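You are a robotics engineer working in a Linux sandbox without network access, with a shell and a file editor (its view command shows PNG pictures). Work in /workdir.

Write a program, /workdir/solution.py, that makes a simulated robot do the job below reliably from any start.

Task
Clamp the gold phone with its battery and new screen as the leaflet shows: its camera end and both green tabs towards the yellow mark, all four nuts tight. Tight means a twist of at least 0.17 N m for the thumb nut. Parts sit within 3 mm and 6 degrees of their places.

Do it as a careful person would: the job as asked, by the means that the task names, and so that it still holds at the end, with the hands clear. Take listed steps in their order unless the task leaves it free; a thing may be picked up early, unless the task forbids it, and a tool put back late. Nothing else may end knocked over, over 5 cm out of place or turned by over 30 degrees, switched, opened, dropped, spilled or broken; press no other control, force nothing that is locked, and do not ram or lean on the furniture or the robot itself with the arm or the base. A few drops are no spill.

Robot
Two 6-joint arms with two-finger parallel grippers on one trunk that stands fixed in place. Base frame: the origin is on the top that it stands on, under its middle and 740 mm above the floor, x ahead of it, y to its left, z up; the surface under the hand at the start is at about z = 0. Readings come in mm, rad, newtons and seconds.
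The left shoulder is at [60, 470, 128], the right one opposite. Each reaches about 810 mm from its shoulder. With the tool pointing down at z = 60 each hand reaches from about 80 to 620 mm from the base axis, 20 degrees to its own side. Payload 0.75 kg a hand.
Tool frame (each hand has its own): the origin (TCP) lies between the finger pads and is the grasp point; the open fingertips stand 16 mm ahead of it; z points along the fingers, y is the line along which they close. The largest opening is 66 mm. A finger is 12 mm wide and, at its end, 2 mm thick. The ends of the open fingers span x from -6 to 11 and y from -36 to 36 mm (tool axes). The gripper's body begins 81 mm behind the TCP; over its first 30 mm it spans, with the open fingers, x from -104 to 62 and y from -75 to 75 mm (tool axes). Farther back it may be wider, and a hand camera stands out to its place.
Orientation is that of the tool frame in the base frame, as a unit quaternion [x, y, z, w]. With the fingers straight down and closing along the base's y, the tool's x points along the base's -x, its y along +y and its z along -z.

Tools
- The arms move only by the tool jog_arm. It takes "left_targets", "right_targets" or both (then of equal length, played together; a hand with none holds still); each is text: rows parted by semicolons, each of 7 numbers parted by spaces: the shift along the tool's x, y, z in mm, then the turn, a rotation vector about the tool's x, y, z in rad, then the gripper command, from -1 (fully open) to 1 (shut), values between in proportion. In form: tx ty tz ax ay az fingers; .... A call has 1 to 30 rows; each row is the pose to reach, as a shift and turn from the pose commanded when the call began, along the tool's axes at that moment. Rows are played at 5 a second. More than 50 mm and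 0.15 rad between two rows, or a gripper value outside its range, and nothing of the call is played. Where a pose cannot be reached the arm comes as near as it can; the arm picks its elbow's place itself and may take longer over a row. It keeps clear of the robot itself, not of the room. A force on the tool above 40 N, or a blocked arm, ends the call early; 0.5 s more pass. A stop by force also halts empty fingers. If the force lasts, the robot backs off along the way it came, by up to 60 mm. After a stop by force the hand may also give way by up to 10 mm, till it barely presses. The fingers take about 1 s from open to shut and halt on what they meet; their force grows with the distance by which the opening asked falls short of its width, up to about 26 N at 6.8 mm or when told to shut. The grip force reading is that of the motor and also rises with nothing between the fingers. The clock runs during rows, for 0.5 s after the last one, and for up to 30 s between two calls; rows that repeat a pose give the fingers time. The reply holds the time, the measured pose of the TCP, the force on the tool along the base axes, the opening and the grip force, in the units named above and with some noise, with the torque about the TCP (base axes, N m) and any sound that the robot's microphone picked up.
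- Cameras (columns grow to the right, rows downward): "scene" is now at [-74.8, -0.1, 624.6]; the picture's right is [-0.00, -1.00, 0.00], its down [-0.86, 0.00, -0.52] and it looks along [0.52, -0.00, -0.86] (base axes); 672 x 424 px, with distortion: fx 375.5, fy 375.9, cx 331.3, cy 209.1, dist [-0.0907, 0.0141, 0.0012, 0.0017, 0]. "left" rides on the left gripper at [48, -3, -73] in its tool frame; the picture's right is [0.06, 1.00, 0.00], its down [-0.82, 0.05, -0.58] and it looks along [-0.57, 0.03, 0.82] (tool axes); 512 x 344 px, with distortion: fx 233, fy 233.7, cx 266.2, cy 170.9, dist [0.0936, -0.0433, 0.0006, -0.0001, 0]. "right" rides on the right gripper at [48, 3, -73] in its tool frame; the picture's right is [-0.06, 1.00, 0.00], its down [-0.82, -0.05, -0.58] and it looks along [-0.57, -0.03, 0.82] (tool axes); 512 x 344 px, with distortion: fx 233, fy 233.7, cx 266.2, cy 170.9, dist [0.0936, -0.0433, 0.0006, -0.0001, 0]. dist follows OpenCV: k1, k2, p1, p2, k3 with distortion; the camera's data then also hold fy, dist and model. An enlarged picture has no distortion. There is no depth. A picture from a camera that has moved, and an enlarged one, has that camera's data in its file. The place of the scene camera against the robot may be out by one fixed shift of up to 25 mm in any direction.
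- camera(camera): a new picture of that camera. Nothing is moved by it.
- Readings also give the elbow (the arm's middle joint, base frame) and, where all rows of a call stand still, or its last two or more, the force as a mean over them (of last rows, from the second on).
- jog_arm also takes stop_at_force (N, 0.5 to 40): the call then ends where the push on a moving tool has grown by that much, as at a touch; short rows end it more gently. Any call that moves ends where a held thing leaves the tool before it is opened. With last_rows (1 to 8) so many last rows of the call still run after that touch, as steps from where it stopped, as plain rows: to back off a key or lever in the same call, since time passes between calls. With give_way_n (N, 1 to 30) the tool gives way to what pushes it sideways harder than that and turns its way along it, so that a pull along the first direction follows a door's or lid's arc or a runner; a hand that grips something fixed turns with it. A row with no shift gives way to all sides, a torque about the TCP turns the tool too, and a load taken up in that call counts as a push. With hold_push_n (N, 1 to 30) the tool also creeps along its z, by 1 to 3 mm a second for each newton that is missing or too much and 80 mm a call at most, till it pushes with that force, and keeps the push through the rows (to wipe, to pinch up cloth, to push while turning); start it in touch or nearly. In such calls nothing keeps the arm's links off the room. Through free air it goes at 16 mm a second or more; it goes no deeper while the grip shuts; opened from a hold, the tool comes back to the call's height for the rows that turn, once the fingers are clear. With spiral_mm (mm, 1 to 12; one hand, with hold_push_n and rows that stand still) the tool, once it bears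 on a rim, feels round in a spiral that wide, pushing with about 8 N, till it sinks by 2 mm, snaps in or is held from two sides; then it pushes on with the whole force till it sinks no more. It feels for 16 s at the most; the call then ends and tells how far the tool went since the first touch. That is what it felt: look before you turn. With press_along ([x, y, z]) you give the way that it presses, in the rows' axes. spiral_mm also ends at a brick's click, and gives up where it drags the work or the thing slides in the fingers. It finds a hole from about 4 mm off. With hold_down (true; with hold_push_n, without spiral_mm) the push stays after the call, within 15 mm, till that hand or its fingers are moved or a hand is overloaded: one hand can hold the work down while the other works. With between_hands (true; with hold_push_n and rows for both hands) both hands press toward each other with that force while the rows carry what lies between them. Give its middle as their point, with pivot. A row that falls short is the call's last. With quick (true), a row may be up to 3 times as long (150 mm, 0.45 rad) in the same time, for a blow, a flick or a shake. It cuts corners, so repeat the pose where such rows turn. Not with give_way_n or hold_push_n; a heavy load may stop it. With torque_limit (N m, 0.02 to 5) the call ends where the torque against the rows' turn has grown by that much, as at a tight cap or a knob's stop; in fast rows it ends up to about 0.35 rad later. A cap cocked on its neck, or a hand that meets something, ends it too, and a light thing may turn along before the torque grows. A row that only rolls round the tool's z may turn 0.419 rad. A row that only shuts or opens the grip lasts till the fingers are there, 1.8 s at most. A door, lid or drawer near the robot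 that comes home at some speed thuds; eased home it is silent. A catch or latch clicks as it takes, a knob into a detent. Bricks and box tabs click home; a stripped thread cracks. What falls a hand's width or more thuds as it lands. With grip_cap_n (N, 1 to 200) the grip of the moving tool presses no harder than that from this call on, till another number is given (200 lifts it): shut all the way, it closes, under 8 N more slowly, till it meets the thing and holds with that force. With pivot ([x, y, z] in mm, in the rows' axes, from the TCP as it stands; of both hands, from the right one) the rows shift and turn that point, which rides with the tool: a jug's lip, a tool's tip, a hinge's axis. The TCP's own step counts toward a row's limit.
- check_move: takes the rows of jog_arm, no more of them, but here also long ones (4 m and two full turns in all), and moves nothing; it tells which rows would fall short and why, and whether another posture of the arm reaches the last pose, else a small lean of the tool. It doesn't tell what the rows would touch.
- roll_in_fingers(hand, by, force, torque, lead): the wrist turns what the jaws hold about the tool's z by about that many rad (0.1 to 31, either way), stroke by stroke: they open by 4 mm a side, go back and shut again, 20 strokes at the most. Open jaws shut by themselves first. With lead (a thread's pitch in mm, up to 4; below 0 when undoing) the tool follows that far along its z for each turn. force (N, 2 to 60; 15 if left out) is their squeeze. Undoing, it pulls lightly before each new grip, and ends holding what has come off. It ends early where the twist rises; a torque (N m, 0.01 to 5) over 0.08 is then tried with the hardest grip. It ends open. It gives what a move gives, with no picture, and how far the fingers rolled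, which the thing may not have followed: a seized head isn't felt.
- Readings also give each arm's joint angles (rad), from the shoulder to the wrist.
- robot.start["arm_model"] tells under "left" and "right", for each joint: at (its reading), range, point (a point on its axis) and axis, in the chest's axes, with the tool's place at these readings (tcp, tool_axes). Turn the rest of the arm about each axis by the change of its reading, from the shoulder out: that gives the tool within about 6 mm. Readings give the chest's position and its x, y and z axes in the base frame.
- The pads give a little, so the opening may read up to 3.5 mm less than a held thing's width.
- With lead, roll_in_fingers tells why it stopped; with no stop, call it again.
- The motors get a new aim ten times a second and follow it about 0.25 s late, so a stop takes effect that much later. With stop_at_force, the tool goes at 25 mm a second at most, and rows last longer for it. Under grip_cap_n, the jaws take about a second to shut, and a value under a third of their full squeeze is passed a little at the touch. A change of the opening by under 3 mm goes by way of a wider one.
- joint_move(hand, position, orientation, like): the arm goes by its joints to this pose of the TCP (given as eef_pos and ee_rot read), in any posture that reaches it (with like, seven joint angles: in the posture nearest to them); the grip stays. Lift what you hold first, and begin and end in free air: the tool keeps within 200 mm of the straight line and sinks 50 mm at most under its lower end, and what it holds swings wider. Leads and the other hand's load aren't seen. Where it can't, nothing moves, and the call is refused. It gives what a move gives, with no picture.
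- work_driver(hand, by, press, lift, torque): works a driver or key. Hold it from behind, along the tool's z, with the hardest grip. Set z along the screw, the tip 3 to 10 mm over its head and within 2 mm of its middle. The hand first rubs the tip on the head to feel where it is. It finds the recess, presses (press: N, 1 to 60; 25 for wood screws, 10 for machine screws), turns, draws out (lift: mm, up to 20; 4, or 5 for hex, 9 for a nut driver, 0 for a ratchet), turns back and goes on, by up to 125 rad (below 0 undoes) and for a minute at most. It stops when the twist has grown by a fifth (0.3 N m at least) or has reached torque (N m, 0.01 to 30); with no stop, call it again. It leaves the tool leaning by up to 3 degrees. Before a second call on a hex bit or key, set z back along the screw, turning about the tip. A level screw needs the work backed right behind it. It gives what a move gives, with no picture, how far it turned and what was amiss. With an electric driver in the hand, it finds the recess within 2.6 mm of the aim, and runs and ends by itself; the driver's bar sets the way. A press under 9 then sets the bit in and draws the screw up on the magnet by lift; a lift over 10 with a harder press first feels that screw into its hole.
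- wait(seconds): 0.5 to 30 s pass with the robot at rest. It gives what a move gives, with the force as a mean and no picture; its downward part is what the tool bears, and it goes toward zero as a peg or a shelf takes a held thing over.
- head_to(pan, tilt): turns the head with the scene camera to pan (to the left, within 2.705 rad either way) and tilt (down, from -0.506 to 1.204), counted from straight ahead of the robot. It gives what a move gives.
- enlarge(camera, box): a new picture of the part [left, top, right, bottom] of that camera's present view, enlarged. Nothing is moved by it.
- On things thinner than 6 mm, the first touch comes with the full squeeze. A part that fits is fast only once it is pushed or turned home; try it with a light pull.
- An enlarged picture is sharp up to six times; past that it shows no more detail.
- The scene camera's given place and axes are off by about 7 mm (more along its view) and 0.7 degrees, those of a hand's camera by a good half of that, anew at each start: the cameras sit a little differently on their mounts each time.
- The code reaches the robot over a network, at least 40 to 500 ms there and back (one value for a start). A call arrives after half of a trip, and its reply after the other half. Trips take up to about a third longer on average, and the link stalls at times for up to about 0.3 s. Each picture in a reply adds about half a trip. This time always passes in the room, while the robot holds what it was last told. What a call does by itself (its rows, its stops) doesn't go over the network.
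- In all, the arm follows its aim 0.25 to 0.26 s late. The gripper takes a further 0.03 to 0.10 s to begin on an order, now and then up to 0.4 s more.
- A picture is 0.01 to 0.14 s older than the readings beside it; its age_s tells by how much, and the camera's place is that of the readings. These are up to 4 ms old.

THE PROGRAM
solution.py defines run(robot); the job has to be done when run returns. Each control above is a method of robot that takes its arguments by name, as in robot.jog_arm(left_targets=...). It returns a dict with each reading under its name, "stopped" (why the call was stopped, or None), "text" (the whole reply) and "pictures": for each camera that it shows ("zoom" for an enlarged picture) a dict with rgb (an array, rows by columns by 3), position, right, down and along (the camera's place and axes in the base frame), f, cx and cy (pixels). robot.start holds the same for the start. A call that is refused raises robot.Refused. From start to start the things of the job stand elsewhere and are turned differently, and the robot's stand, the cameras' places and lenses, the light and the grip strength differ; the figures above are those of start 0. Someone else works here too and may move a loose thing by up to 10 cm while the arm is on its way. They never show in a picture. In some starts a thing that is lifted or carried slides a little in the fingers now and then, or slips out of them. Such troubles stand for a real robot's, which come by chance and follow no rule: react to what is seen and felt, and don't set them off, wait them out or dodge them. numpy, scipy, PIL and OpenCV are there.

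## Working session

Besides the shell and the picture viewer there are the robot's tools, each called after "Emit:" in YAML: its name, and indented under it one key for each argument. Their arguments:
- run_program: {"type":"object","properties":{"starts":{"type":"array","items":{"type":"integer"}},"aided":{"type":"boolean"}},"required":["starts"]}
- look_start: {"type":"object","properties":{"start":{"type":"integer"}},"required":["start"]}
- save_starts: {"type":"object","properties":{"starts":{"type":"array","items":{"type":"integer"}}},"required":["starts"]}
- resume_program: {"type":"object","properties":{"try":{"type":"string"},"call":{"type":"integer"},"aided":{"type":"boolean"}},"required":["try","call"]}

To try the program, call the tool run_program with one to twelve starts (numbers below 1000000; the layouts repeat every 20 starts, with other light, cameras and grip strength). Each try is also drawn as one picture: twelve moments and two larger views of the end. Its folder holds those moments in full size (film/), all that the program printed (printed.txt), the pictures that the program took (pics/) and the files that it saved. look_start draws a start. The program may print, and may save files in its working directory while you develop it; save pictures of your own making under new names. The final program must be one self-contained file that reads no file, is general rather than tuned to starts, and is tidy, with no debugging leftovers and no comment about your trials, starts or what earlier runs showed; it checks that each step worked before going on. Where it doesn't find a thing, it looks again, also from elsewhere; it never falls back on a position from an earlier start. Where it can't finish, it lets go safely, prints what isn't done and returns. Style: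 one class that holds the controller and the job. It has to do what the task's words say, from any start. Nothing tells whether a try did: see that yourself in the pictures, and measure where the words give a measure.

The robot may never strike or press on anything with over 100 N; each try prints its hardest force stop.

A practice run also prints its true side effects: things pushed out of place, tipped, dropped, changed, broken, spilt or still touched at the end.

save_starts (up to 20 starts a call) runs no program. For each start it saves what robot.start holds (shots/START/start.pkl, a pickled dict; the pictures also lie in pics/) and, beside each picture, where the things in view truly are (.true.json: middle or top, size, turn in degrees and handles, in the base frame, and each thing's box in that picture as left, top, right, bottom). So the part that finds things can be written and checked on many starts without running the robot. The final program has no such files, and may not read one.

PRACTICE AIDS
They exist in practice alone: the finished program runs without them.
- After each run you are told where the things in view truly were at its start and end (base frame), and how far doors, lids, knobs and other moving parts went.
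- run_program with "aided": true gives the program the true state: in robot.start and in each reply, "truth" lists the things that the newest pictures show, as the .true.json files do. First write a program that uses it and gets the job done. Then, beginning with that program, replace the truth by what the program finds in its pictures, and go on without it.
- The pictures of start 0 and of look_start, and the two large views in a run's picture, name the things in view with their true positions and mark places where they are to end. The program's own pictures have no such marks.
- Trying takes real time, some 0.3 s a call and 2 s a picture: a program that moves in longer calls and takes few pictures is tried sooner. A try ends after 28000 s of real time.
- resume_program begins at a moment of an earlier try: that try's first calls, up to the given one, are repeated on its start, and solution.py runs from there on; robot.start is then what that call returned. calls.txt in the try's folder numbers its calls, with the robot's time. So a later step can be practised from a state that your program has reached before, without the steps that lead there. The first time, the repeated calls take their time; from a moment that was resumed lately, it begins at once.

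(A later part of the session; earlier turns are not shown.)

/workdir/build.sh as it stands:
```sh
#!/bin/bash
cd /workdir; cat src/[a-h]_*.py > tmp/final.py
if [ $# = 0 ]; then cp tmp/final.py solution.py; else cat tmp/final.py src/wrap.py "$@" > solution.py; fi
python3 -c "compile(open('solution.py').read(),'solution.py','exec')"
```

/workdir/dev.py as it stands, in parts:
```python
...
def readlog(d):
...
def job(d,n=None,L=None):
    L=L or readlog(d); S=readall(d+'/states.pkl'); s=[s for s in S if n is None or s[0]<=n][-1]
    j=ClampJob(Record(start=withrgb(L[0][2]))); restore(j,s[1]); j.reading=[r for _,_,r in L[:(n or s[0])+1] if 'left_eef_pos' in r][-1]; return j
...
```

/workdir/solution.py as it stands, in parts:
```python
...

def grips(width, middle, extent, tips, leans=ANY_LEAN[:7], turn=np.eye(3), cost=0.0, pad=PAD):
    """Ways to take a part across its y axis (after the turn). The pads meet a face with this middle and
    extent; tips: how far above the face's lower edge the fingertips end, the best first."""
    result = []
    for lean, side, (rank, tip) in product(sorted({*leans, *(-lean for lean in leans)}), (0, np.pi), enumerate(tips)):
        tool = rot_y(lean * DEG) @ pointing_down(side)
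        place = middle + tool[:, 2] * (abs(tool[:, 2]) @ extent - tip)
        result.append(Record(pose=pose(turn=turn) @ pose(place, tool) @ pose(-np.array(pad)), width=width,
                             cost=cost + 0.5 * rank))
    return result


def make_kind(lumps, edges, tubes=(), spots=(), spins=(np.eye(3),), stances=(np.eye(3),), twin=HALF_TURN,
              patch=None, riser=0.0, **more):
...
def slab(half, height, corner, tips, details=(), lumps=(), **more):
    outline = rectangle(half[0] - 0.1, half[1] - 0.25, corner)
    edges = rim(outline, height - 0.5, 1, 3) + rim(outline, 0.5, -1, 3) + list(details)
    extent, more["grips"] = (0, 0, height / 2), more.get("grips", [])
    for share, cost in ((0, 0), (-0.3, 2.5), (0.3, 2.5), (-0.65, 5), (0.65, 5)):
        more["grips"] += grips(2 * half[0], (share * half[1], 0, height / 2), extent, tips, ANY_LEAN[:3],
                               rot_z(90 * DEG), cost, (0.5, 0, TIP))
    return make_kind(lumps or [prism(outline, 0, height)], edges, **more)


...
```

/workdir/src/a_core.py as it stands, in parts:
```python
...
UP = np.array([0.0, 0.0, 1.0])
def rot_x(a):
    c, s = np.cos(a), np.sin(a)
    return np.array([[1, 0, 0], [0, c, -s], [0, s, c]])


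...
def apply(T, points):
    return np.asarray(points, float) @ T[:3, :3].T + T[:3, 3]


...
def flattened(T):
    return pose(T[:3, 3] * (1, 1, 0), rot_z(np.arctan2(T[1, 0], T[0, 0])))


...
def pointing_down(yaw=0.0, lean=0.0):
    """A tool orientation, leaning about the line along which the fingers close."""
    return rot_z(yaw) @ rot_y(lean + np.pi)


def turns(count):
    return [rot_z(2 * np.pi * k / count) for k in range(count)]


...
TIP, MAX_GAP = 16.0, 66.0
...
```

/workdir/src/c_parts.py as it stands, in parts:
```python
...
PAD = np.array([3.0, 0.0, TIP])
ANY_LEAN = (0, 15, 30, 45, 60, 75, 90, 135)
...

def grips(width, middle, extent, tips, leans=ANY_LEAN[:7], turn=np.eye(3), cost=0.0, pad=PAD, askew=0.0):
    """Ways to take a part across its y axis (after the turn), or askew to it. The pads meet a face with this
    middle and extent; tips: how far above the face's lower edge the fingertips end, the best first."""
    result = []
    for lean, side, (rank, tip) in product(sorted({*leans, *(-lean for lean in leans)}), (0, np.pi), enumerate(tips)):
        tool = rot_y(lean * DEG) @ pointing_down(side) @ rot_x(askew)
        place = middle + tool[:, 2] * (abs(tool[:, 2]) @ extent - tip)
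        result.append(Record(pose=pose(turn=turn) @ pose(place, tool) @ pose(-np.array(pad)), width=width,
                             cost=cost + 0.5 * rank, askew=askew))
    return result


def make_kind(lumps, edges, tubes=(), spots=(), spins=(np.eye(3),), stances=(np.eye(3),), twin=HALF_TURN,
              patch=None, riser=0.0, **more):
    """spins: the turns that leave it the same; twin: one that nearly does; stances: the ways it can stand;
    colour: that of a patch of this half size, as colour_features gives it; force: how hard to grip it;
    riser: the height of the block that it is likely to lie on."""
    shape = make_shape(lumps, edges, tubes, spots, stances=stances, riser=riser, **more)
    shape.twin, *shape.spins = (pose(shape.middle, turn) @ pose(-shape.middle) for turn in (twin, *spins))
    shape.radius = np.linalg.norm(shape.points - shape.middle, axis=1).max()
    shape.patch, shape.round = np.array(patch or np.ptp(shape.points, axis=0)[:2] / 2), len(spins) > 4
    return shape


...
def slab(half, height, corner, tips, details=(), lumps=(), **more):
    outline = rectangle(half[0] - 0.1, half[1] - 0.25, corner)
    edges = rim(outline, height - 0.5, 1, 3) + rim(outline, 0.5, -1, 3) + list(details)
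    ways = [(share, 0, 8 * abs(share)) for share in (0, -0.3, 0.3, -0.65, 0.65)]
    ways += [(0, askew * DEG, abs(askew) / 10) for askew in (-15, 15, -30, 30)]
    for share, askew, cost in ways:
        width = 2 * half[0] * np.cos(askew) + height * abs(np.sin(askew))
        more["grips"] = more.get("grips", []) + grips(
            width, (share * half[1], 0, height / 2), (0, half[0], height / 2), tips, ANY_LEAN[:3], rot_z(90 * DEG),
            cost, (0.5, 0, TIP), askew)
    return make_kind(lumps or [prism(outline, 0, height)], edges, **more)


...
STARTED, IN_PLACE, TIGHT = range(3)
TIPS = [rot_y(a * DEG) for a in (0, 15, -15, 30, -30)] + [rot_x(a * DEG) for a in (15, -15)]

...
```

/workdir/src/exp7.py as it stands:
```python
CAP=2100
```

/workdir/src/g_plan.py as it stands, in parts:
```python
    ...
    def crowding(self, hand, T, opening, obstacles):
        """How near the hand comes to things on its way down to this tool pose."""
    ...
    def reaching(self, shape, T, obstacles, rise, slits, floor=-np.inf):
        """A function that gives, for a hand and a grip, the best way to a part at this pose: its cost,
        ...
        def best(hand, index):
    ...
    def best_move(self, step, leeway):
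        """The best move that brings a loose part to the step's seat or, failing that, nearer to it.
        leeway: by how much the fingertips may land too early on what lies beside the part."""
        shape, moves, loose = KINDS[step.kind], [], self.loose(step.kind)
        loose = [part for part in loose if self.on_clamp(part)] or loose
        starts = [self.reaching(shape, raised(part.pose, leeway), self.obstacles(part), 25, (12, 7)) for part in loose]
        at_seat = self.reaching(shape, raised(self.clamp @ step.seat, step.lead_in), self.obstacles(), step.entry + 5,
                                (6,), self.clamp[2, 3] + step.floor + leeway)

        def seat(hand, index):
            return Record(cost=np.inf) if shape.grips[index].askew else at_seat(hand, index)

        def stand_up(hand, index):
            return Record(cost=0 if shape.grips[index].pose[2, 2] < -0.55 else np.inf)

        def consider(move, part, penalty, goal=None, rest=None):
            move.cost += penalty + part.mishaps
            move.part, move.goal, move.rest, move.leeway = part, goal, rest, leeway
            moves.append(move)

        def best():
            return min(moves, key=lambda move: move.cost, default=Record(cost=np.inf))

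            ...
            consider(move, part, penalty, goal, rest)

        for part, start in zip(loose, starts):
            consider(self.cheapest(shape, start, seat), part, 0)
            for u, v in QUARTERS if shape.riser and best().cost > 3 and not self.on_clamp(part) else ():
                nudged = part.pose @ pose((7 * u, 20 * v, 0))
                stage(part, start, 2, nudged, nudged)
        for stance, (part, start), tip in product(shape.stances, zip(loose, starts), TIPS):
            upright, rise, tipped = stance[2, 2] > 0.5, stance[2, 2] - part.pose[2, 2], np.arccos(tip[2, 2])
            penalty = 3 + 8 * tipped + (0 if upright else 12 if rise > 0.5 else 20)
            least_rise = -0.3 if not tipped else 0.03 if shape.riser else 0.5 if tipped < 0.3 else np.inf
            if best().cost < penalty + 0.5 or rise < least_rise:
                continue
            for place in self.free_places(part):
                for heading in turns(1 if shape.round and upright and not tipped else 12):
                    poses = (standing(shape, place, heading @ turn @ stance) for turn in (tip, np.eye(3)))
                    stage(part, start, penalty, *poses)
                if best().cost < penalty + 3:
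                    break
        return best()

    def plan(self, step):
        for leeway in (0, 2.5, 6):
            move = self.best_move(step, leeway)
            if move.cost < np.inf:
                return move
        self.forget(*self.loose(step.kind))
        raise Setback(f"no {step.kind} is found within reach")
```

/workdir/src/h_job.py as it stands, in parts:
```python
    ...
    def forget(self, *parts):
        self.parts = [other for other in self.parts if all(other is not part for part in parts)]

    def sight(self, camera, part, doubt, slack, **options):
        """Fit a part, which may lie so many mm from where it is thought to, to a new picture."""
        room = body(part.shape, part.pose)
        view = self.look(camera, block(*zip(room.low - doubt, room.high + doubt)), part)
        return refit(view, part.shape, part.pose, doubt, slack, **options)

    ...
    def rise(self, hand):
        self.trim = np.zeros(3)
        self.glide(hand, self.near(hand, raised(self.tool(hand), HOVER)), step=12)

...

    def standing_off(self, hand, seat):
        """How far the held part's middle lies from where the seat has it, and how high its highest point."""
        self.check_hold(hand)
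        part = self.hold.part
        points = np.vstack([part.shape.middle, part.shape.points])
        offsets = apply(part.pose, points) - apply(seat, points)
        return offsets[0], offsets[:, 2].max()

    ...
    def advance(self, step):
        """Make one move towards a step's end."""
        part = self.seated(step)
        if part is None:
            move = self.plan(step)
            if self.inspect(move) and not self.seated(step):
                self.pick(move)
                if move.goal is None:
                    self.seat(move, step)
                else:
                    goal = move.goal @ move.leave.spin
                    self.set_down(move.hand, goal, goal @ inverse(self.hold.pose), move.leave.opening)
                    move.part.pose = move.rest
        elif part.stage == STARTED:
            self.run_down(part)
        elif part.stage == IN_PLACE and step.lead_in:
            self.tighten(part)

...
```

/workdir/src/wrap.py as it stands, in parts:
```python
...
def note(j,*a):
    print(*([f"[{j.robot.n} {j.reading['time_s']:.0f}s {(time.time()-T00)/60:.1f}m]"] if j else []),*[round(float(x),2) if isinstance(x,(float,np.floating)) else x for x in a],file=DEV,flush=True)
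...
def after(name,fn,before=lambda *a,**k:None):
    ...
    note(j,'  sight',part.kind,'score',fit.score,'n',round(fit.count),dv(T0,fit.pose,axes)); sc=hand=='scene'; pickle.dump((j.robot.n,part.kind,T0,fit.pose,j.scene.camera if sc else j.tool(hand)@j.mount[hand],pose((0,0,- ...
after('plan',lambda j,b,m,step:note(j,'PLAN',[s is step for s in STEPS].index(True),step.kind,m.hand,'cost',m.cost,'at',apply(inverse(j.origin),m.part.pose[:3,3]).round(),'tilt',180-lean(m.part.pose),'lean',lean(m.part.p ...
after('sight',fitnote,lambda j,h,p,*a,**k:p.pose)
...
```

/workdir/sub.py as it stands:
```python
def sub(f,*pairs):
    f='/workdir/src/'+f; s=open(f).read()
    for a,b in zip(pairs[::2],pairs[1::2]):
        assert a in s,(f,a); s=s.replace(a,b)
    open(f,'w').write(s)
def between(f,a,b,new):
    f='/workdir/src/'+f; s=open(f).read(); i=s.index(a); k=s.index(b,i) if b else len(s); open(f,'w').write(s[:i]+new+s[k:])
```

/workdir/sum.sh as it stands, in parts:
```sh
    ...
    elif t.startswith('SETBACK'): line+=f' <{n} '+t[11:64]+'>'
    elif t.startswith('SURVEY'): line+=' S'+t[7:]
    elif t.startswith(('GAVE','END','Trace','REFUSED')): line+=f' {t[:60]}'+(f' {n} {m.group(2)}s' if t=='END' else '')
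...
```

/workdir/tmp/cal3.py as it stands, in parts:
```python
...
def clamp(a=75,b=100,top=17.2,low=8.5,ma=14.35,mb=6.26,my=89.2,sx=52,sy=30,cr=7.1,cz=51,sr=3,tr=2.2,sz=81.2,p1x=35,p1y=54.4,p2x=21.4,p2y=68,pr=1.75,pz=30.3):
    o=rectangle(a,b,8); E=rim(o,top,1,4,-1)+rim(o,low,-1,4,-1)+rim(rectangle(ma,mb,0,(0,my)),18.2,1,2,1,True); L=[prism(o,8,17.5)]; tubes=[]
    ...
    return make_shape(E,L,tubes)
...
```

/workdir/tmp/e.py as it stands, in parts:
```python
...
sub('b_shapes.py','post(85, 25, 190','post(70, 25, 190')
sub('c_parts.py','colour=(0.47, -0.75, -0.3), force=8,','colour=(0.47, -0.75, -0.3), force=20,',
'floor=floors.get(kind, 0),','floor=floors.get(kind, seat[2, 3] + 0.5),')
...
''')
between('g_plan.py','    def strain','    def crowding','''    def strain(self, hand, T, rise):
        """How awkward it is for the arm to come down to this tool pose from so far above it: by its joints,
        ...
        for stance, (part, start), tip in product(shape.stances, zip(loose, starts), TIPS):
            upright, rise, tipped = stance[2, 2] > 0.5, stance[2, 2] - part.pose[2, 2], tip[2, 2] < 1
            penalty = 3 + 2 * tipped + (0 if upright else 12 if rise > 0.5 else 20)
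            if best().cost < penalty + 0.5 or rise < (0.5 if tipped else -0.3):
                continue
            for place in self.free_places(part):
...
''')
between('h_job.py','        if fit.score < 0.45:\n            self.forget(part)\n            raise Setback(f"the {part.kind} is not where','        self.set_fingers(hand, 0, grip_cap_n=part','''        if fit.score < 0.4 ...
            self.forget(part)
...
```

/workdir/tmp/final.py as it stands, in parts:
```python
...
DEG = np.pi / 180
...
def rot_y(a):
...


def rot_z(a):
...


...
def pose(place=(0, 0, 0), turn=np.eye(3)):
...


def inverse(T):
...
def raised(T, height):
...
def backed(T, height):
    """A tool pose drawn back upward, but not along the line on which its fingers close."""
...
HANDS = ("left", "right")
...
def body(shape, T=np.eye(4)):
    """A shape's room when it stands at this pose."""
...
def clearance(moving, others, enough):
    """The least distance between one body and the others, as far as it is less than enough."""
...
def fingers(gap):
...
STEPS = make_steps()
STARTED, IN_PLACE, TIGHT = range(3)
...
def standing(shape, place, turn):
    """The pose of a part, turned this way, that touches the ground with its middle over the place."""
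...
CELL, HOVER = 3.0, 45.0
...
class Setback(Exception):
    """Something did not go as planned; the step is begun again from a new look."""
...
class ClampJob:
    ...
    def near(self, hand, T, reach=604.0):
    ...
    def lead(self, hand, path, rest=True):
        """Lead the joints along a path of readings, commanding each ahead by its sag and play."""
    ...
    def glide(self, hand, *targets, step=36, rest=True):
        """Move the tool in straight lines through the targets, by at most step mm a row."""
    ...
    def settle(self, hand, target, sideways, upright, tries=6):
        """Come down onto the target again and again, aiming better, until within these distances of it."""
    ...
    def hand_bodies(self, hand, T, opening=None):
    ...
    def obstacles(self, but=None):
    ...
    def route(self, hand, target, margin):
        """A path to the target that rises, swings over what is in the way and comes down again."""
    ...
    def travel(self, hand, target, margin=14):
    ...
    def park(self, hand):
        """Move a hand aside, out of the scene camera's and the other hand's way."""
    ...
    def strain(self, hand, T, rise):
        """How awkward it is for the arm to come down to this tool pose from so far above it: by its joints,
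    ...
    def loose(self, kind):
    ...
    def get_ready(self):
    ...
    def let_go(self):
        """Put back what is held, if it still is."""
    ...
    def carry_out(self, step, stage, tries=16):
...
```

```bash
cd /workdir && cat > tmp/t4.py <<'P'
from dev import *
d='runs/026_start48'; L=readlog(d)
for tilt,x,yaw in ((26,-1,2),(-33,6,0)):
    j=job(d,206,L); j.hold=None; j.clamp=np.eye(4); p=j.loose('silicone mat')[0]; sh=p.shape
    p.pose=standing(p.shape,np.array([x,0,20.]),rot_z(yaw*DEG)@rot_y(tilt*DEG)); ob=j.obstacles(p)
    for g in sh.grips:
        if g.askew and abs(g.pose[2,0])<0.05 and g.cost%1 in (0,.5):
          for hand in HANDS:
            T=raised(p.pose,2.5)@g.pose
            s=j.strain(hand,T,25)
            if s<np.inf: print(tilt,round(g.askew/DEG),g.cost,hand,round(s,1),T[2,1].round(2),round(g.width),[[round(min(b.low[2],clearance(b,ob,20)),1) for b in j.hand_bodies(hand,backed(T,h),min(g.width+7,66))] for h in (0,4,14,30)])
P
python3 -m tmp.t4
```

```text
26 -30 3.0 left 5.3 0.07 53 [[np.float64(-3.0), 20], [np.float64(-1.4), 20], [np.float64(2.5), 20], [np.float64(8.1), 20]]
26 -30 3.0 right 0.2 0.07 53 [[np.float64(-3.0), 20], [np.float64(-1.4), 20], [np.float64(2.5), 20], [np.float64(8.1), 20]]
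26 -30 3.5 left 5.3 0.07 53 [[np.float64(-2.1), 20], [np.float64(-0.5), 20], [np.float64(2.8), 20], [np.float64(8.1), 20]]
26 -30 3.5 right 0.2 0.07 53 [[np.float64(-2.1), 20], [np.float64(-0.5), 20], [np.float64(2.8), 20], [np.float64(8.1), 20]]
26 30 3.0 left 0.4 -0.07 53 [[np.float64(-2.9), 20], [np.float64(-2.2), 20], [np.float64(3.9), 20], [np.float64(8.1), 20]]
26 30 3.0 right 0.2 -0.07 53 [[np.float64(-2.9), 20], [np.float64(-2.2), 20], [np.float64(3.9), 20], [np.float64(8.1), 20]]
26 30 3.5 left 0.5 -0.07 53 [[np.float64(-2.8), 20], [np.float64(-1.6), 20], [np.float64(5.0), 20], [np.float64(9.0), 20]]
26 30 3.5 right 0.2 -0.07 53 [[np.float64(-2.8), 20], [np.float64(-1.6), 20], [np.float64(5.0), 20], [np.float64(9.0), 20]]
-33 -15 1.5 left 0.7 -0.31 57 [[np.float64(-1.4), np.float64(15.4)], [np.float64(-1.3), np.float64(19.2)], [np.float64(3.0), 20], [np.float64(9.1), 20]]
-33 -15 1.5 right 0.4 -0.31 57 [[np.float64(-1.4), np.float64(15.4)], [np.float64(-1.3), np.float64(19.2)], [np.float64(3.0), 20], [np.float64(9.1), 20]]
-33 -15 2.0 left 0.7 -0.31 57 [[np.float64(-1.4), np.float64(17.5)], [np.float64(-0.7), 20], [np.float64(3.9), 20], [np.float64(9.1), 20]]
-33 -15 2.0 right 0.4 -0.31 57 [[np.float64(-1.4), np.float64(17.5)], [np.float64(-0.7), 20], [np.float64(3.9), 20], [np.float64(9.1), 20]]
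-33 15 1.5 left 0.4 0.31 57 [[np.float64(-1.4), np.float64(15.4)], [np.float64(-1.3), np.float64(19.2)], [np.float64(3.0), 20], [np.float64(9.1), 20]]
-33 15 1.5 right 0.8 0.31 57 [[np.float64(-1.4), np.float64(15.4)], [np.float64(-1.3), np.float64(19.2)], [np.float64(3.0), 20], [np.float64(9.1), 20]]
-33 15 2.0 left 0.4 0.31 57 [[np.float64(-1.4), np.float64(17.5)], [np.float64(-0.7), 20], [np.float64(3.9), 20], [np.float64(9.1), 20]]
-33 15 2.0 right 0.8 0.31 57 [[np.float64(-1.4), np.float64(17.5)], [np.float64(-0.7), 20], [np.float64(3.9), 20], [np.float64(9.1), 20]]
-33 -30 3.0 left 0.6 -0.05 53 [[np.float64(-0.6), 20], [np.float64(0.6), 20], [np.float64(5.1), 20], [np.float64(11.1), 20]]
-33 -30 3.0 right 0.3 -0.05 53 [[np.float64(-0.6), 20], [np.float64(0.6), 20], [np.float64(5.1), 20], [np.float64(11.1), 20]]
-33 -30 3.5 left 0.6 -0.05 53 [[np.float64(0.0), 20], [np.float64(2.0), 20], [np.float64(5.9), 20], [np.float64(11.5), 20]]
-33 -30 3.5 right 0.4 -0.05 53 [[np.float64(0.0), 20], [np.float64(2.0), 20], [np.float64(5.9), 20], [np.float64(11.5), 20]]
-33 30 3.0 left 5.6 0.05 53 [[np.float64(-0.6), 20], [np.float64(0.6), 20], [np.float64(5.1), 20], [np.float64(11.1), 20]]
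-33 30 3.0 right 0.4 0.05 53 [[np.float64(-0.6), 20], [np.float64(0.6), 20], [np.float64(5.1), 20], [np.float64(11.1), 20]]
-33 30 3.5 left 5.6 0.05 53 [[np.float64(0.0), 20], [np.float64(2.0), 20], [np.float64(5.9), 20], [np.float64(11.5), 20]]
-33 30 3.5 right 0.4 0.05 53 [[np.float64(0.0), 20], [np.float64(2.0), 20], [np.float64(5.9), 20], [np.float64(11.5), 20]]
```

```bash
cd /workdir && python3 - <<'P'
from sub import *
between('c_parts.py','def grips(','def make_kind','''def grips(width, middle, extent, tips, leans=ANY_LEAN[:7], turn=np.eye(3), cost=0.0, pad=PAD):
    """Ways to take a part across its y axis (after the turn). The pads meet a face with this middle and
    extent; tips: how far above the face's lower edge the fingertips end, the best first."""
    result = []
    for lean, side, (rank, tip) in product(sorted({*leans, *(-lean for lean in leans)}), (0, np.pi), enumerate(tips)):
        tool = rot_y(lean * DEG) @ pointing_down(side)
        place = middle + tool[:, 2] * (abs(tool[:, 2]) @ extent - tip)
        result.append(Record(pose=pose(turn=turn) @ pose(place, tool) @ pose(-np.array(pad)), width=width,
                             cost=cost + 0.5 * rank))
    return result


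''')
between('c_parts.py','    ways = [(share, 0, 8','    return make_kind(lumps or','''    extent, more["grips"] = (0, 0, height / 2), more.get("grips", [])
    for share, cost in ((0, 0), (-0.3, 2.5), (0.3, 2.5), (-0.65, 5), (0.65, 5)):
        more["grips"] += grips(2 * half[0], (share * half[1], 0, height / 2), extent, tips, ANY_LEAN[:3],
                               rot_z(90 * DEG), cost, (0.5, 0, TIP))
''')
sub('c_parts.py','TIPS = [rot_y(a * DEG) for a in (0, 15, -15, 30, -30)] + [rot_x(a * DEG) for a in (15, -15)]','TIPS = [np.eye(3)] + [turn(a * DEG) for turn in (rot_x, rot_y) for a in (15, -15)]')
sub('g_plan.py','''        at_seat = self.reaching(shape, raised(self.clamp @ step.seat, step.lead_in), self.obstacles(), step.entry + 5,
                                (6,), self.clamp[2, 3] + step.floor + leeway)

        def seat(hand, index):
            return Record(cost=np.inf) if shape.grips[index].askew else at_seat(hand, index)
''','''        seat = self.reaching(shape, raised(self.clamp @ step.seat, step.lead_in), self.obstacles(), step.entry + 5,
                             (6,), self.clamp[2, 3] + step.floor + leeway)
''','''            upright, rise, tipped = stance[2, 2] > 0.5, stance[2, 2] - part.pose[2, 2], np.arccos(tip[2, 2])
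            penalty = 3 + 8 * tipped + (0 if upright else 12 if rise > 0.5 else 20)
            least_rise = -0.3 if not tipped else 0.03 if shape.riser else 0.5 if tipped < 0.3 else np.inf
            if best().cost < penalty + 0.5 or rise < least_rise:
''','''            upright, rise, tipped = stance[2, 2] > 0.5, stance[2, 2] - part.pose[2, 2], tip[2, 2] < 1
            penalty = 3 + 2 * tipped + (0 if upright else 12 if rise > 0.5 else 20)
            if best().cost < penalty + 0.5 or rise < (0.5 if tipped else -0.3):
''')
between('g_plan.py','    def plan(self, step):',None,'''    def plan(self, step):
        moves = (self.best_move(step, leeway) for leeway in (0, 2.5, 6))
        return next((move for move in moves if move.cost < np.inf), None)

    def best_nudge(self, part):
        """The best way to push a part with the shut fingers, downhill or into the open, as far as it can slide."""
        shape, obstacles, result = part.shape, self.obstacles(part), Record(cost=np.inf)
        points, middle = apply(part.pose, shape.points), apply(part.pose, shape.middle)
        downhill = part.pose[:3, 2] * np.sign(part.pose[2, 2])
        for turn in turns(12 if shape.radius < 30 else 4):
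            turn = flattened(part.pose)[:3, :3] @ turn
            way, run = turn[:, 0], 0
            rooms = [clearance(body(shape, pose(way * k + UP * 1.5) @ part.pose), obstacles, 0) for k in range(40)]
            while run < len(rooms) and rooms[run] > rooms[0] - 1:
                run += 1
            back = ((points - middle) @ way).min()
            top = points[(points - middle) @ way < back + 3, 2].max()
            for hand, heading, depth, margin in product(HANDS, turns(4), (8, 4), (10, 6)) if run > 2 else ():
                place = (middle + way * (back - margin)) * (1, 1, 0) + UP * (top - depth)
                start = pose(place, turn @ heading @ pointing_down()) @ pose(-PAD)
                cost = self.strain(hand, start, 25) - 0.2 * (run + depth + margin) - 20 * downhill @ way
                if cost < result.cost:
                    gap = clearance(body(fingers(0), start), [body(shape, part.pose)], 15)
                    end = pose(way * (gap + run)) @ start
                    cost += self.strain(hand, end, 25) + sum(self.crowding(hand, T, 0, obstacles) for T in (start, end))
                    if cost < result.cost and gap > 1:
                        result = Record(cost=cost, hand=hand, start=start, end=end)
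        return result
''')
sub('h_job.py','''    def standing_off(self, hand, seat):''','''    def nudge(self, part):
        """Push a part that no grip can reach to where one may; False if that can't be done either."""
        for looked in (False, True):
            move = self.best_nudge(part)
            if move.cost == np.inf:
                return False
            hand, self.opening[move.hand] = move.hand, 0
            self.travel(hand, self.near(hand, raised(move.start, 25 if looked else HOVER)))
            if not looked:
                fit = self.sight(hand, part, 12, (8, 8, 5, 0.08, 0.08, 0.1))
                if fit.score < 0.55:
                    return False
                part.pose = fit.pose
        self.glide(hand, raised(move.start, 5), step=10, rest=False)
        self.settle(hand, move.start, 1.3, 1.3, 3)
        with suppress(Setback):
            self.glide(hand, move.end, step=2)
        self.glide(hand, move.start, step=5, rest=False)
        self.rise(hand)
        return True

    def standing_off(self, hand, seat):''',
'''            move = self.plan(step)
            if self.inspect''','''            move = self.plan(step)
            if move is None:
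                loose = self.loose(step.kind)
                any(self.nudge(part) for part in loose)
                self.forget(*loose)
                raise Setback(f"no {step.kind} lies where it can be gripped")
            if self.inspect''')
sub('wrap.py',"after('plan',lambda j,b,m,step:note(j,'PLAN'","after('nudge',lambda j,b,r,p:note(j,'NUDGE',p.kind,r,p.pose[:3,3],p.pose[:3,2]),keep)\nafter('plan',lambda j,b,m,step:m and note(j,'PLAN'")
P
sed -i "s/    elif t.startswith('SURVEY')/    elif t.startswith('NUDGE'): line+=f' N{n}'+('+' if 'True' in t else '-')\n    elif t.startswith('DROP'): line+=f' ##{n} '+t[5:40]\n    elif t.startswith('SURVEY')/" sum.sh
cat > tmp/t3.py <<'P'
from dev import *
d='runs/026_start48'; L=readlog(d)
for tilt,x,yaw in ((26,-1,2),(-26,1,2),(33,-6,0),(-33,6,0),(40,-12,0),(-40,12,0),(48,-16,0)):
    j=job(d,206,L); j.hold=None; j.clamp=np.eye(4); p=j.loose('silicone mat')[0]
    p.pose=standing(p.shape,np.array([x,0,20.]),rot_z(yaw*DEG)@rot_y(tilt*DEG))
    t=time.time(); m=j.best_nudge(p)
    print(tilt,round(m.cost,1),*((m.hand,apply(m.start,PAD),apply(m.end,PAD),m.start[:3,0]) if m.cost<np.inf else ()),round(time.time()-t,1))
P
python3 -m tmp.t3; grep -n "^def flattened" -A4 src/a_core.py
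```

```text
26 -12.8 right [-38.05  -1.29  41.83] [-31.41  -1.06  41.83] [ 1.    0.03 -0.  ] 0.1
-26 inf 0.1
33 -16.5 right [-41.6    0.    47.67] [-27.36   0.    47.67] [ 1. -0. -0.] 0.1
-33 6.6 right [-29.6    0.    21.77] [-16.44   0.    21.77] [ 1. -0. -0.] 0.1
40 -20.0 right [-45.75   0.    49.15] [-24.39   0.    49.15] [ 1. -0. -0.] 0.1
-40 8.6 right [-21.75   0.    21.69] [-8.35  0.   21.69] [-1.  0. -0.] 0.1
48 -23.2 right [-47.2    0.    54.95] [-18.57   0.    54.95] [ 1. -0. -0.] 0.1
87:def flattened(T):
88-    return pose(T[:3, 3] * (1, 1, 0), rot_z(np.arctan2(T[1, 0], T[0, 0])))
89-
90-
91-def unit(vector):
```

```bash
cd /workdir && python3 - <<'P'
from sub import *
between('g_plan.py','    def best_nudge(self, part):',None,'''    def pushes(self, part, obstacles):
        """Ways for a part to slide, but not uphill: where its rear's top is, the direction and how far it can go."""
        points, middle = apply(part.pose, part.shape.points), apply(part.pose, part.shape.middle)
        for turn in turns(12 if part.shape.radius < 30 else 4):
            way = flattened(part.pose)[:3, :3] @ turn[:, 0]
            rooms = [clearance(body(part.shape, pose(way * run + UP * 1.5) @ part.pose), obstacles, 0)
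                     for run in range(40)]
            run = np.argmax(np.r_[rooms, -np.inf] < rooms[0] - 1)
            ahead, slope = (points - middle) @ way, part.pose[:3, 2] @ way * part.pose[2, 2]
            if run > 2 and slope > -0.1:
                top = points[ahead < ahead.min() + 3, 2].max()
                yield Record(rear=(middle + way * ahead.min()) * (1, 1, 0) + UP * top, way=way, run=run, slope=slope)

    def best_nudge(self, part):
        """The best way to push a part with the shut fingers, downhill or into the open."""
        obstacles, result = self.obstacles(part), Record(cost=np.inf)
        for push, hand, heading, lean, depth, margin in product(self.pushes(part, obstacles), HANDS, turns(8),
                                                                (0, 15, -15, 30, -30), (8, 4), (10, 6)):
            place = push.rear - push.way * margin - UP * depth
            start = pose(place, heading @ pointing_down(0, lean * DEG)) @ pose(-PAD)
            cost = self.strain(hand, start, 25) - 0.2 * (push.run + depth + margin) - 40 * push.slope
            if cost < result.cost:
                gap = clearance(body(fingers(0), start), [body(part.shape, part.pose)], 15)
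                end = pose(push.way * (gap + push.run)) @ start
                cost += self.strain(hand, end, 25) + sum(self.crowding(hand, T, 0, obstacles) for T in (start, end))
                if cost < result.cost and gap > 1:
                    result = Record(cost=cost, hand=hand, start=start, end=end)
        return result
''')
P
cat >> tmp/t3.py <<'P'
d='runs/026_start45'; L=readlog(d); rng=np.random.default_rng(0)
for k in range(8):
    j=job(d,540,L); j.hold=None; j.clamp=np.eye(4); p=j.loose('thumb nut')[0]; j.forget(*j.loose('thumb nut')[1:])
    while True:
        p.pose=standing(p.shape,np.array([rng.choice([-1,1])*rng.uniform(40,62),rng.uniform(-60,60),20.]),rot_z(rng.uniform(0,6))@p.shape.stances[k%3])
        if clearance(body(p.shape,raised(p.pose,1)),j.obstacles(p),1)>0: break
    t=time.time(); mv=j.plan(STEPS[16]); m=j.best_nudge(p)
    print(k%3,apply(p.pose,p.shape.middle).round(),mv and round(mv.cost,1),'nudge',round(m.cost,1),*((m.hand,apply(m.start,PAD).round(),apply(m.end,PAD).round()) if m.cost<np.inf else ()),round(time.time()-t,1))
P
python3 -m tmp.t3
```

```text
26 -19.8 right [-38.05  -1.29  41.83] [-32.62  -1.1   41.83] [-0.71  0.71 -0.  ] 0.2
-26 -19.5 left [38.05  1.29 41.83] [33.94  1.15 41.83] [-0.68  0.68 -0.26] 0.2
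33 -23.8 right [-41.6    0.    47.67] [-27.36   0.    47.67] [ 1. -0. -0.] 0.2
-33 -23.6 right [41.6  -0.   47.67] [29.52 -0.   47.67] [-0.68 -0.68 -0.26] 0.1
40 -26.8 right [-45.75   0.    49.15] [-25.55   0.    49.15] [-0.71  0.71 -0.  ] 0.2
-40 -26.4 right [45.75 -0.   49.15] [23.29 -0.   49.15] [-0.   -0.97 -0.26] 0.2
48 -28.3 right [-47.2    0.    54.95] [-20.     0.    54.95] [-0.71  0.71 -0.  ] 0.2
0 [58. 50. 27.] 4.3 nudge -4.5 left [77. 60. 26.] [71. 57. 26.] 4.8
1 [52. 52. 32.] None nudge -4.6 left [59. 73. 31.] [56. 63. 31.] 9.7
2 [47. -9. 27.] None nudge inf 14.0
0 [-48.   9.  27.] None nudge -3.9 left [-68.   1.  30.] [-56.   5.  30.] 11.8
1 [45. 15. 32.] 29.7 nudge -2.6 left [64.  3. 33.] [58.  7. 33.] 10.9
2 [60. -7. 27.] None nudge -3.7 left [80.  3. 21.] [66. -4. 21.] 12.8
0 [51. -9. 27.] None nudge inf 9.1
1 [-61.  -5.  32.] 5.5 nudge -11.5 left [-43.   2.  31.] [-83. -13.  31.] 7.6
```

```bash
cd /workdir && python3 - <<'P'
from sub import *
between('g_plan.py','    def pushes(self, part, obstacles):',None,'''    def pushes(self, part, obstacles):
        """Ways for a part to slide downhill or into the open: the direction, how far it can go and where the
        fingertips start, behind the part or, to drag a small one, on its top."""
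        small = part.shape.radius < 30
        points, middle = apply(part.pose, part.shape.points), apply(part.pose, part.shape.middle)
        for turn in turns(12 if small else 4):
            way = flattened(part.pose)[:3, :3] @ turn[:, 0]
            rooms = [clearance(body(part.shape, pose(way * run + UP * 1.5) @ part.pose), obstacles, 0)
                     for run in range(30)]
            run = np.argmax(np.r_[rooms, -np.inf] < rooms[0] - 1)
            ahead, slope = (points - middle) @ way, part.pose[:3, 2] @ way * part.pose[2, 2]
            if run > 2 and slope > 0.2 or run == 30 and slope > -0.1:
                rear, top = ahead.min(), points[ahead < ahead.min() + 3, 2].max()
                starts = [(rear - margin, top - depth, -margin - depth) for margin in (10, 6) for depth in (8, 4)]
                for along, height, cost in starts + [(0, points[:, 2].max() - 2.5, 10)] * bool(small):
                    yield Record(place=(middle + way * along) * (1, 1, 0) + UP * height, way=way, run=run,
                                 behind=along < 0, cost=0.2 * cost - 40 * slope)

    def best_nudge(self, part):
        """The best hand and poses to push a part with the shut fingers."""
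        obstacles, result = self.obstacles(part), Record(cost=np.inf)
        leans = (0, 15, -15, 30, -30, 45, -45)
        for push, hand, heading, lean in product(self.pushes(part, obstacles), HANDS, turns(8), leans):
            start = pose(push.place, heading @ pointing_down(0, lean * DEG)) @ pose(-PAD)
            cost = push.cost + self.strain(hand, start, 25)
            if cost < result.cost:
                gap = clearance(body(fingers(0), start), [body(part.shape, part.pose)], 15)
                end = pose(push.way * (max(gap, 0) + push.run)) @ start
                cost += self.strain(hand, end, 25) + sum(self.crowding(hand, T, 0, obstacles) for T in (start, end))
                if cost < result.cost and (gap > 1 or not push.behind):
                    result = Record(cost=cost, hand=hand, start=start, end=end)
        return result
''')
sub('h_job.py','''        self.glide(hand, raised(move.start, 5), step=10, rest=False)
        self.settle(hand, move.start, 1.3, 1.3, 3)
        with suppress(Setback):
            self.glide(hand, move.end, step=2)
        self.glide(hand, move.start, step=5, rest=False)
        self.rise(hand)
''','''        self.settle(hand, raised(move.start, 10), 1.3, 1.0, 4)
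        with suppress(Setback):
            self.glide(hand, move.start, move.end, step=2.5)
        self.rise(hand)
''')
P
python3 -m tmp.t3
```

```text
26 -19.2 right [-38.05  -1.29  41.83] [-32.62  -1.1   41.83] [-0.71  0.71 -0.  ] 0.2
-26 -18.9 left [38.05  1.29 41.83] [33.94  1.15 41.83] [-0.68  0.68 -0.26] 0.1
33 -21.6 right [-41.6    0.    47.67] [-27.36   0.    47.67] [ 1. -0. -0.] 0.2
-33 -21.4 right [41.6  -0.   47.67] [29.52 -0.   47.67] [-0.68 -0.68 -0.26] 0.1
40 -23.0 right [-45.75   0.    49.15] [-25.55   0.    49.15] [-0.71  0.71 -0.  ] 0.2
-40 -22.6 right [45.75 -0.   49.15] [23.29 -0.   49.15] [-0.   -0.97 -0.26] 0.1
48 -23.1 right [-47.2    0.    54.95] [-20.     0.    54.95] [-0.71  0.71 -0.  ] 0.2
0 [58. 50. 27.] 4.3 nudge 3.1 left [58. 50. 32.] [74. 75. 32.] 5.3
1 [52. 52. 32.] None nudge 2.5 left [52. 52. 41.] [80. 42. 41.] 9.1
2 [47. -9. 27.] None nudge inf 10.9
0 [-48.   9.  27.] None nudge inf 9.1
1 [45. 15. 32.] 29.7 nudge inf 11.1
2 [60. -7. 27.] None nudge 4.9 left [60. -7. 32.] [76. 18. 32.] 13.0
0 [51. -9. 27.] None nudge inf 7.7
1 [-61.  -5.  32.] 5.5 nudge -2.3 left [-43.   2.  35.] [-74. -10.  35.] 7.7
```

```bash
cd /workdir && sed -i 's/for turn in turns(12 if small else 4):/for turn in turns(24 if small else 4):/' src/g_plan.py && cat > tmp/t4.py <<'P'
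from dev import *
d='runs/026_start45'; L=readlog(d)
for x,y in ((47,-9),(-48,9),(-44,0),(44,0),(-50,-10)):
    j=job(d,540,L); j.hold=None; j.clamp=np.eye(4); p=j.loose('thumb nut')[0]; p.pose=pose((x,y,20)); ob=j.obstacles(p)
    P=[q for q in j.pushes(p,ob) if not q.behind]; R=[]
    for hand,heading,lean in product(HANDS,turns(8),(0,15,-15,30,-30,45,-45)):
        T=pose(P[0].place,heading@pointing_down(0,lean*DEG))@pose(-PAD)
        if j.strain(hand,T,25)<np.inf: R.append((min(min(clearance(b,ob,20)-m for b,m in zip(j.hand_bodies(hand,backed(T,h),0),(0,8))) for h in (0,4,14,30)).round(1),hand,lean,T[:3,2],T[:3,0]))
    m=j.best_nudge(p); print(x,y,len(P),round(m.cost,1),sorted(R,key=lambda r:-r[0])[:2])
P
python3 -m tmp.t4
```

```text
47 -9 5 inf [(np.float64(-1.4), 'left', -15, array([-0.  , -0.26, -0.97]), array([ 0.  ,  0.97, -0.26])), (np.float64(-2.0), 'left', -15, array([ 0.18, -0.18, -0.97]), array([-0.68,  0.68, -0.26]))]
-48 9 5 inf [(np.float64(-0.4), 'left', 0, array([-0., -0., -1.]), array([ 0.,  1., -0.])), (np.float64(-0.9), 'left', -15, array([ 0.  ,  0.26, -0.97]), array([-0.  , -0.97, -0.26]))]
-44 0 5 2.1 [(np.float64(4.2), 'left', -45, array([ 0.71,  0.  , -0.71]), array([-0.71,  0.  , -0.71])), (np.float64(4.2), 'left', 45, array([ 0.71, -0.  , -0.71]), array([ 0.71, -0.  ,  0.71]))]
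44 0 5 3.3 [(np.float64(2.8), 'left', 0, array([ 0.,  0., -1.]), array([-1.,  0., -0.])), (np.float64(2.1), 'left', 0, array([-0.,  0., -1.]), array([ 1., -0., -0.]))]
-50 -10 6 inf [(np.float64(-0.4), 'left', -15, array([-0.  , -0.26, -0.97]), array([ 0.  ,  0.97, -0.26])), (np.float64(-1.1), 'left', 15, array([-0.  , -0.26, -0.97]), array([-0.  , -0.97,  0.26]))]
```

```bash
cd /workdir && python3 - <<'P'
from sub import *
sub('g_plan.py','''                starts = [(rear - margin, top - depth, -margin - depth) for margin in (10, 6) for depth in (8, 4)]
                for along, height, cost in starts + [(0, points[:, 2].max() - 2.5, 10)] * bool(small):
                    yield Record(place=(middle + way * along) * (1, 1, 0) + UP * height, way=way, run=run,
                                 behind=along < 0, cost=0.2 * cost - 40 * slope)
''','''                starts = [(rear - margin, 0, top - depth, -margin - depth) for margin in (10, 6) for depth in (8, 4)]
                starts += [(0, aside, points[:, 2].max() - 2.5, 10 + abs(aside)) for aside in (0, 6, -6) if small]
                for along, aside, height, cost in starts:
                    place = middle * (1, 1, 0) + way * along + np.cross(UP, way) * aside + UP * height
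                    yield Record(place=place, way=way, run=run, behind=along < 0, cost=0.2 * cost - 40 * slope)
''','leans = (0, 15, -15, 30, -30, 45, -45)','leans = (0, 8, -8, 15, -15, 30, -30, 45, -45)')
P
python3 -m tmp.t4 | cut -c1-20; cat src/exp6.py | head -50
```

```text
47 -9 15 3.4 [(np.fl
-48 9 15 2.6 [(np.fl
-44 0 15 2.1 [(np.fl
44 0 15 2.8 [(np.flo
-50 -10 18 3.5 [(np.
START=int(os.getcwd().split('start')[-1])
class Cap(BaseException): pass
def tq(j,h): return round(j.reading[h+'_torque'][2],3)
def tighten(j,nut):
    hand=min(HANDS,key=lambda h:np.linalg.norm(apply(j.origin,SHOULDER[h])-nut.pose[:3,3]))
    j.opening[hand]=40
    j.travel(hand,j.near(hand,raised(j.nut_grip(hand,nut),25))); j.sight_clamp(hand)
    for stroke in range(13):
        j.sight_nut(hand,nut); target=j.nut_grip(hand,nut)
        j.settle(hand,target,1.2,1.5,3)
        j.set_fingers(hand,0,grip_cap_n=15 if START==5 else 200)
        if stroke==0: j.glide(hand,raised(j.tool(hand),-1.5),step=3)
        q0=j.joints(hand)[5]; t0=tq(j,hand); z0=j.tool(hand)[2,3]
        stopped=j.roll(hand,STROKE,torque_limit=0.15)
        note(j,'STROKE',hand,'nut z',nut.pose[2,3],'turned',abs(j.joints(hand)[5]-q0),'tq',t0,tq(j,hand),'F',j.reading[hand+'_wrist_force'],'dz',j.tool(hand)[2,3]-z0,'q',j.joints(hand),stopped)
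        if stopped:
            note(j,[l for l in j.reading['text'].split('\n') if not l.startswith(('left_','right_','chest','head','time'))])
            if abs(j.joints(hand)[5]-q0)<3.5:
                j.set_fingers(hand,0,grip_cap_n=200); out=[]
                for k in range(14):
                    j.roll(hand,0.1); out.append((round(abs(j.joints(hand)[5]-q0),2),tq(j,hand)))
                    if 'sound' in j.reading['text']: note(j,j.reading['text'][-200:])
                    if abs(tq(j,hand))>(0.45 if START==5 else 9): break
                note(j,'CURVE',[(float(a),b) for a,b in out]); nut.done=abs(out[-1][1])>.25
        j.opening[hand]=40; j.roll(hand,0); j.roll(hand,0)
        if stopped: j.stay(hand)
        back=-(SIDE[hand]*j.joints(hand)[5]+STROKE/2)
        j.roll(hand,back)
        if nut.done: break
    j.sight_nut(hand,nut); note(j,'NUT END',nut.pose[2,3]); j.rise(hand); nut.done=True
ClampJob.tighten=tighten
def capped(j,*a):
    if j.reading['time_s']>CAP: raise Cap()
after('advance',lambda *a:None,capped)
CAP=720
def main(j):
    try:
        j.get_ready()
        for k in {5:[10,12,16,13,18],7:[11,14,17,15,19]}.get(START,range(20)): j.carry_out(STEPS[k],8)
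    except Cap: pass
    except Setback as e: note(j,'GAVE UP',e)
```

```bash
cd /workdir && cat > src/exp11.py <<'P'
try: START=int(os.getcwd().split('start')[-1])
except ValueError: START=0
rng=np.random.default_rng(START)
TODROP={k for k in range(20) if rng.random()<(0.55 if 4<=k<=9 else 0.12 if k<4 else 0.25 if k<16 else 0.5)}
_seat=ClampJob.seat
def seat(j,move,step):
    k=[s is step for s in STEPS].index(True)
    if k in TODROP:
        TODROP.discard(k); hand=move.hand
        target=j.near(hand,raised(j.clamp@step.seat@move.leave.spin@inverse(j.hold.pose),step.entry+14))
        if HANDS[hand=='left'] not in j.parked: j.park(HANDS[hand=='left'])
        path=j.route(hand,target,14); j.trim=np.zeros(3)
        if path:
            R=rng.uniform(0,1)**2*60
            n=next((i for i,q in enumerate(path) if np.hypot(*(j.tool(hand,q)-target)[:2,3])<=R+2),len(path)-1)
            j.lead(hand,path[:n+1],rest=False)
            j.opening[hand]=min(j.hold.width+12,66)
            note(j,'DROP',k,(j.tool(hand)@j.hold.pose)[:3,3].round())
            j.lead(hand,(path[n+1:]+path[-1:]*2)[:2],rest=False)
            raise Setback('dropped')
    _seat(j,move,step)
ClampJob.seat=seat
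CAP=2000
def main(j):
    try:
        j.get_ready()
        for k in range(20):
            try: j.carry_out(STEPS[k],STARTED if k>15 else IN_PLACE,7)
            except Setback as e:
                note(j,'GAVE UP',e)
                if k<16: break
                j.let_go()
    except Setback as e: note(j,'GAVE UP',e)
P
./build.sh src/exp7.py && timeout 500 python3 -m tmp.mock runs/021_start17 1 | tail -3;  timeout 500 python3 -m tmp.smoke runs/024_start0 | head -1; ./build.sh src/exp11.py; cat tmp/mock.py | head -30
```

```text
The phone is clamped and all four nuts are tight.
362 654.8
end of log (42, 'enlarge')
# kinematic stand-in to exercise the control code offline: python3 -m tmp.mock RUNDIR [noise]
import os,sys
os.chdir('/workdir'); import dev, numpy as np, pickle
src=open('/workdir/solution.py').read(); d='/workdir/'+sys.argv[1]; noise=float(sys.argv[2]) if len(sys.argv)>2 else 0
L=dev.readlog(d); S=dev.readall(d+'/states.pkl'); s=S[0]
os.makedirs('tmp/smoke_start0',exist_ok=True); os.chdir('tmp/smoke_start0')
g={}; exec(compile(src,'solution.py','exec'),g); G=type('G',(),{k:staticmethod(v) if callable(v) else v for k,v in g.items() if not k.startswith('__')})
rng=np.random.default_rng(0)
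class Mock:
    class Refused(Exception): pass
    def __init__(m):
        m.start=dev.withrgb(L[0][2]); m.r=dict([r for _,_,r in L[:s[0]+1] if 'left_eef_pos' in r][-1]); m.cmd={h:G.forward(h,s[1]['command'][h]) for h in G.HANDS}; m.width=0; m.turn=0
    def put(m,h,T):
        m.cmd[h]=T; q=G.solve_joints(h,T); q=q+G.sag_and_play(q)[0]+rng.normal(0,1e-3*noise,6); T=G.forward(h,q)
        m.r=dict(m.r); m.r[h+'_eef_pos']=T[:3,3].tolist(); m.r[h+'_ee_rot']=G.Rotation.from_matrix(T[:3,:3]).as_quat().tolist(); m.r[h+'_joint angles']=np.insert(q,2,0).tolist(); m.r['stopped']=None; m.r['time_s']+=1.5; m.r['pictures']={}
    def joint_move(m,hand,position,orientation,like): m.put(hand,G.pose(position,G.Rotation.from_quat(orientation).as_matrix())); return m.r
    def jog_arm(m,**k):
        for h in G.HANDS:
            if h+'_targets' in k:
                rows=np.array([[float(x) for x in r.split()] for r in k[h+'_targets'].split(';')]); assert len(rows)<=30 and np.isfinite(rows).all()
                m.put(h,m.cmd[h]@G.twist(rows[-1,:6])); m.r[h+'_finger_gap']=max((1-rows[-1,6])*33,m.width-1); m.r[h+'_torque']=np.array([0,0,rng.uniform(0.2,0.45)])
                if 'torque_limit' in k and rng.random()<.4: m.r['stopped']='twist'
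        return m.r
R=Mock(); C=g['ClampJob']; j=C(g['Logged'](R)); g['restore'](j,s[1]); j.reading=R.r
def sight(j,cam,part,doubt,slack,**k):
    T=part.pose
    if part.step and part.step.lead_in: T=j.clamp@part.step.seat
    return G.Record(pose=G.pose(rng.normal(0,0.5*noise,3))@T,score=0.9,merit=0.9,count=99)
C.sight=sight; C.sight_clamp=lambda j,h:None; C.get_ready=lambda j:None; C.survey=lambda j:j.park_both()
_p=C.pick; C.pick=lambda j,m:(setattr(R,'width',m.grip.width),_p(j,m))
```

```bash
cd /workdir && tail -n +31 tmp/mock.py; head -30 tmp/mock.py > tmp/mock2.py; cat >> tmp/mock2.py <<'P'
p=j.loose('silicone mat')[0]; old=p.pose; p.pose=G.standing(p.shape,np.array([-6,0,20.]),G.rot_y(33*G.DEG)); print(j.nudge(p)); p.pose=old
_r=C.release; C.release=lambda j,*a:(setattr(R,'width',0),_r(j,*a))
g['main'](j); g['DEV'].flush(); print([l[:60] for l in open('dev.txt') if 'DROP' in l or 'GAVE' in l or 'NUDGE' in l])
P
timeout 500 python3 -m tmp.mock2 runs/021_start17 1 | tail -3 | cut -c1-900
```

```text
_g=C.grip_nut; C.grip_nut=lambda j,h,n:(setattr(R,'width',24),_g(j,h,n))
g['main'](j); print(j.robot.n,j.reading['time_s'])
Trying again: dropped.
Trying again: dropped.
['[5 119s 0.0m] NUDGE silicone mat True [-6.89 -0.35 35.11] [0', '[41 173s 0.0m] DROP 2 [30. 61. 88.]\n', '[83 236s 0.1m] DROP 3 [-23.  60.  90.]\n', '[170 367s 0.1m] DROP 8 [-2.  4. 83.]\n', '[228 454s 0.2m] DROP 11 [ 3. 26. 91.]\n', '[272 520s 0.3m] DROP 13 [ 33. -34.  94.]\n', '[314 583s 0.3m] DROP 15 [-49.  26.  92.]\n', '[369 665s 0.4m] DROP 18 [ 30. -55. 106.]\n', '[396 706s 0.4m] DROP 19 [-77. -18. 114.]\n']
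```

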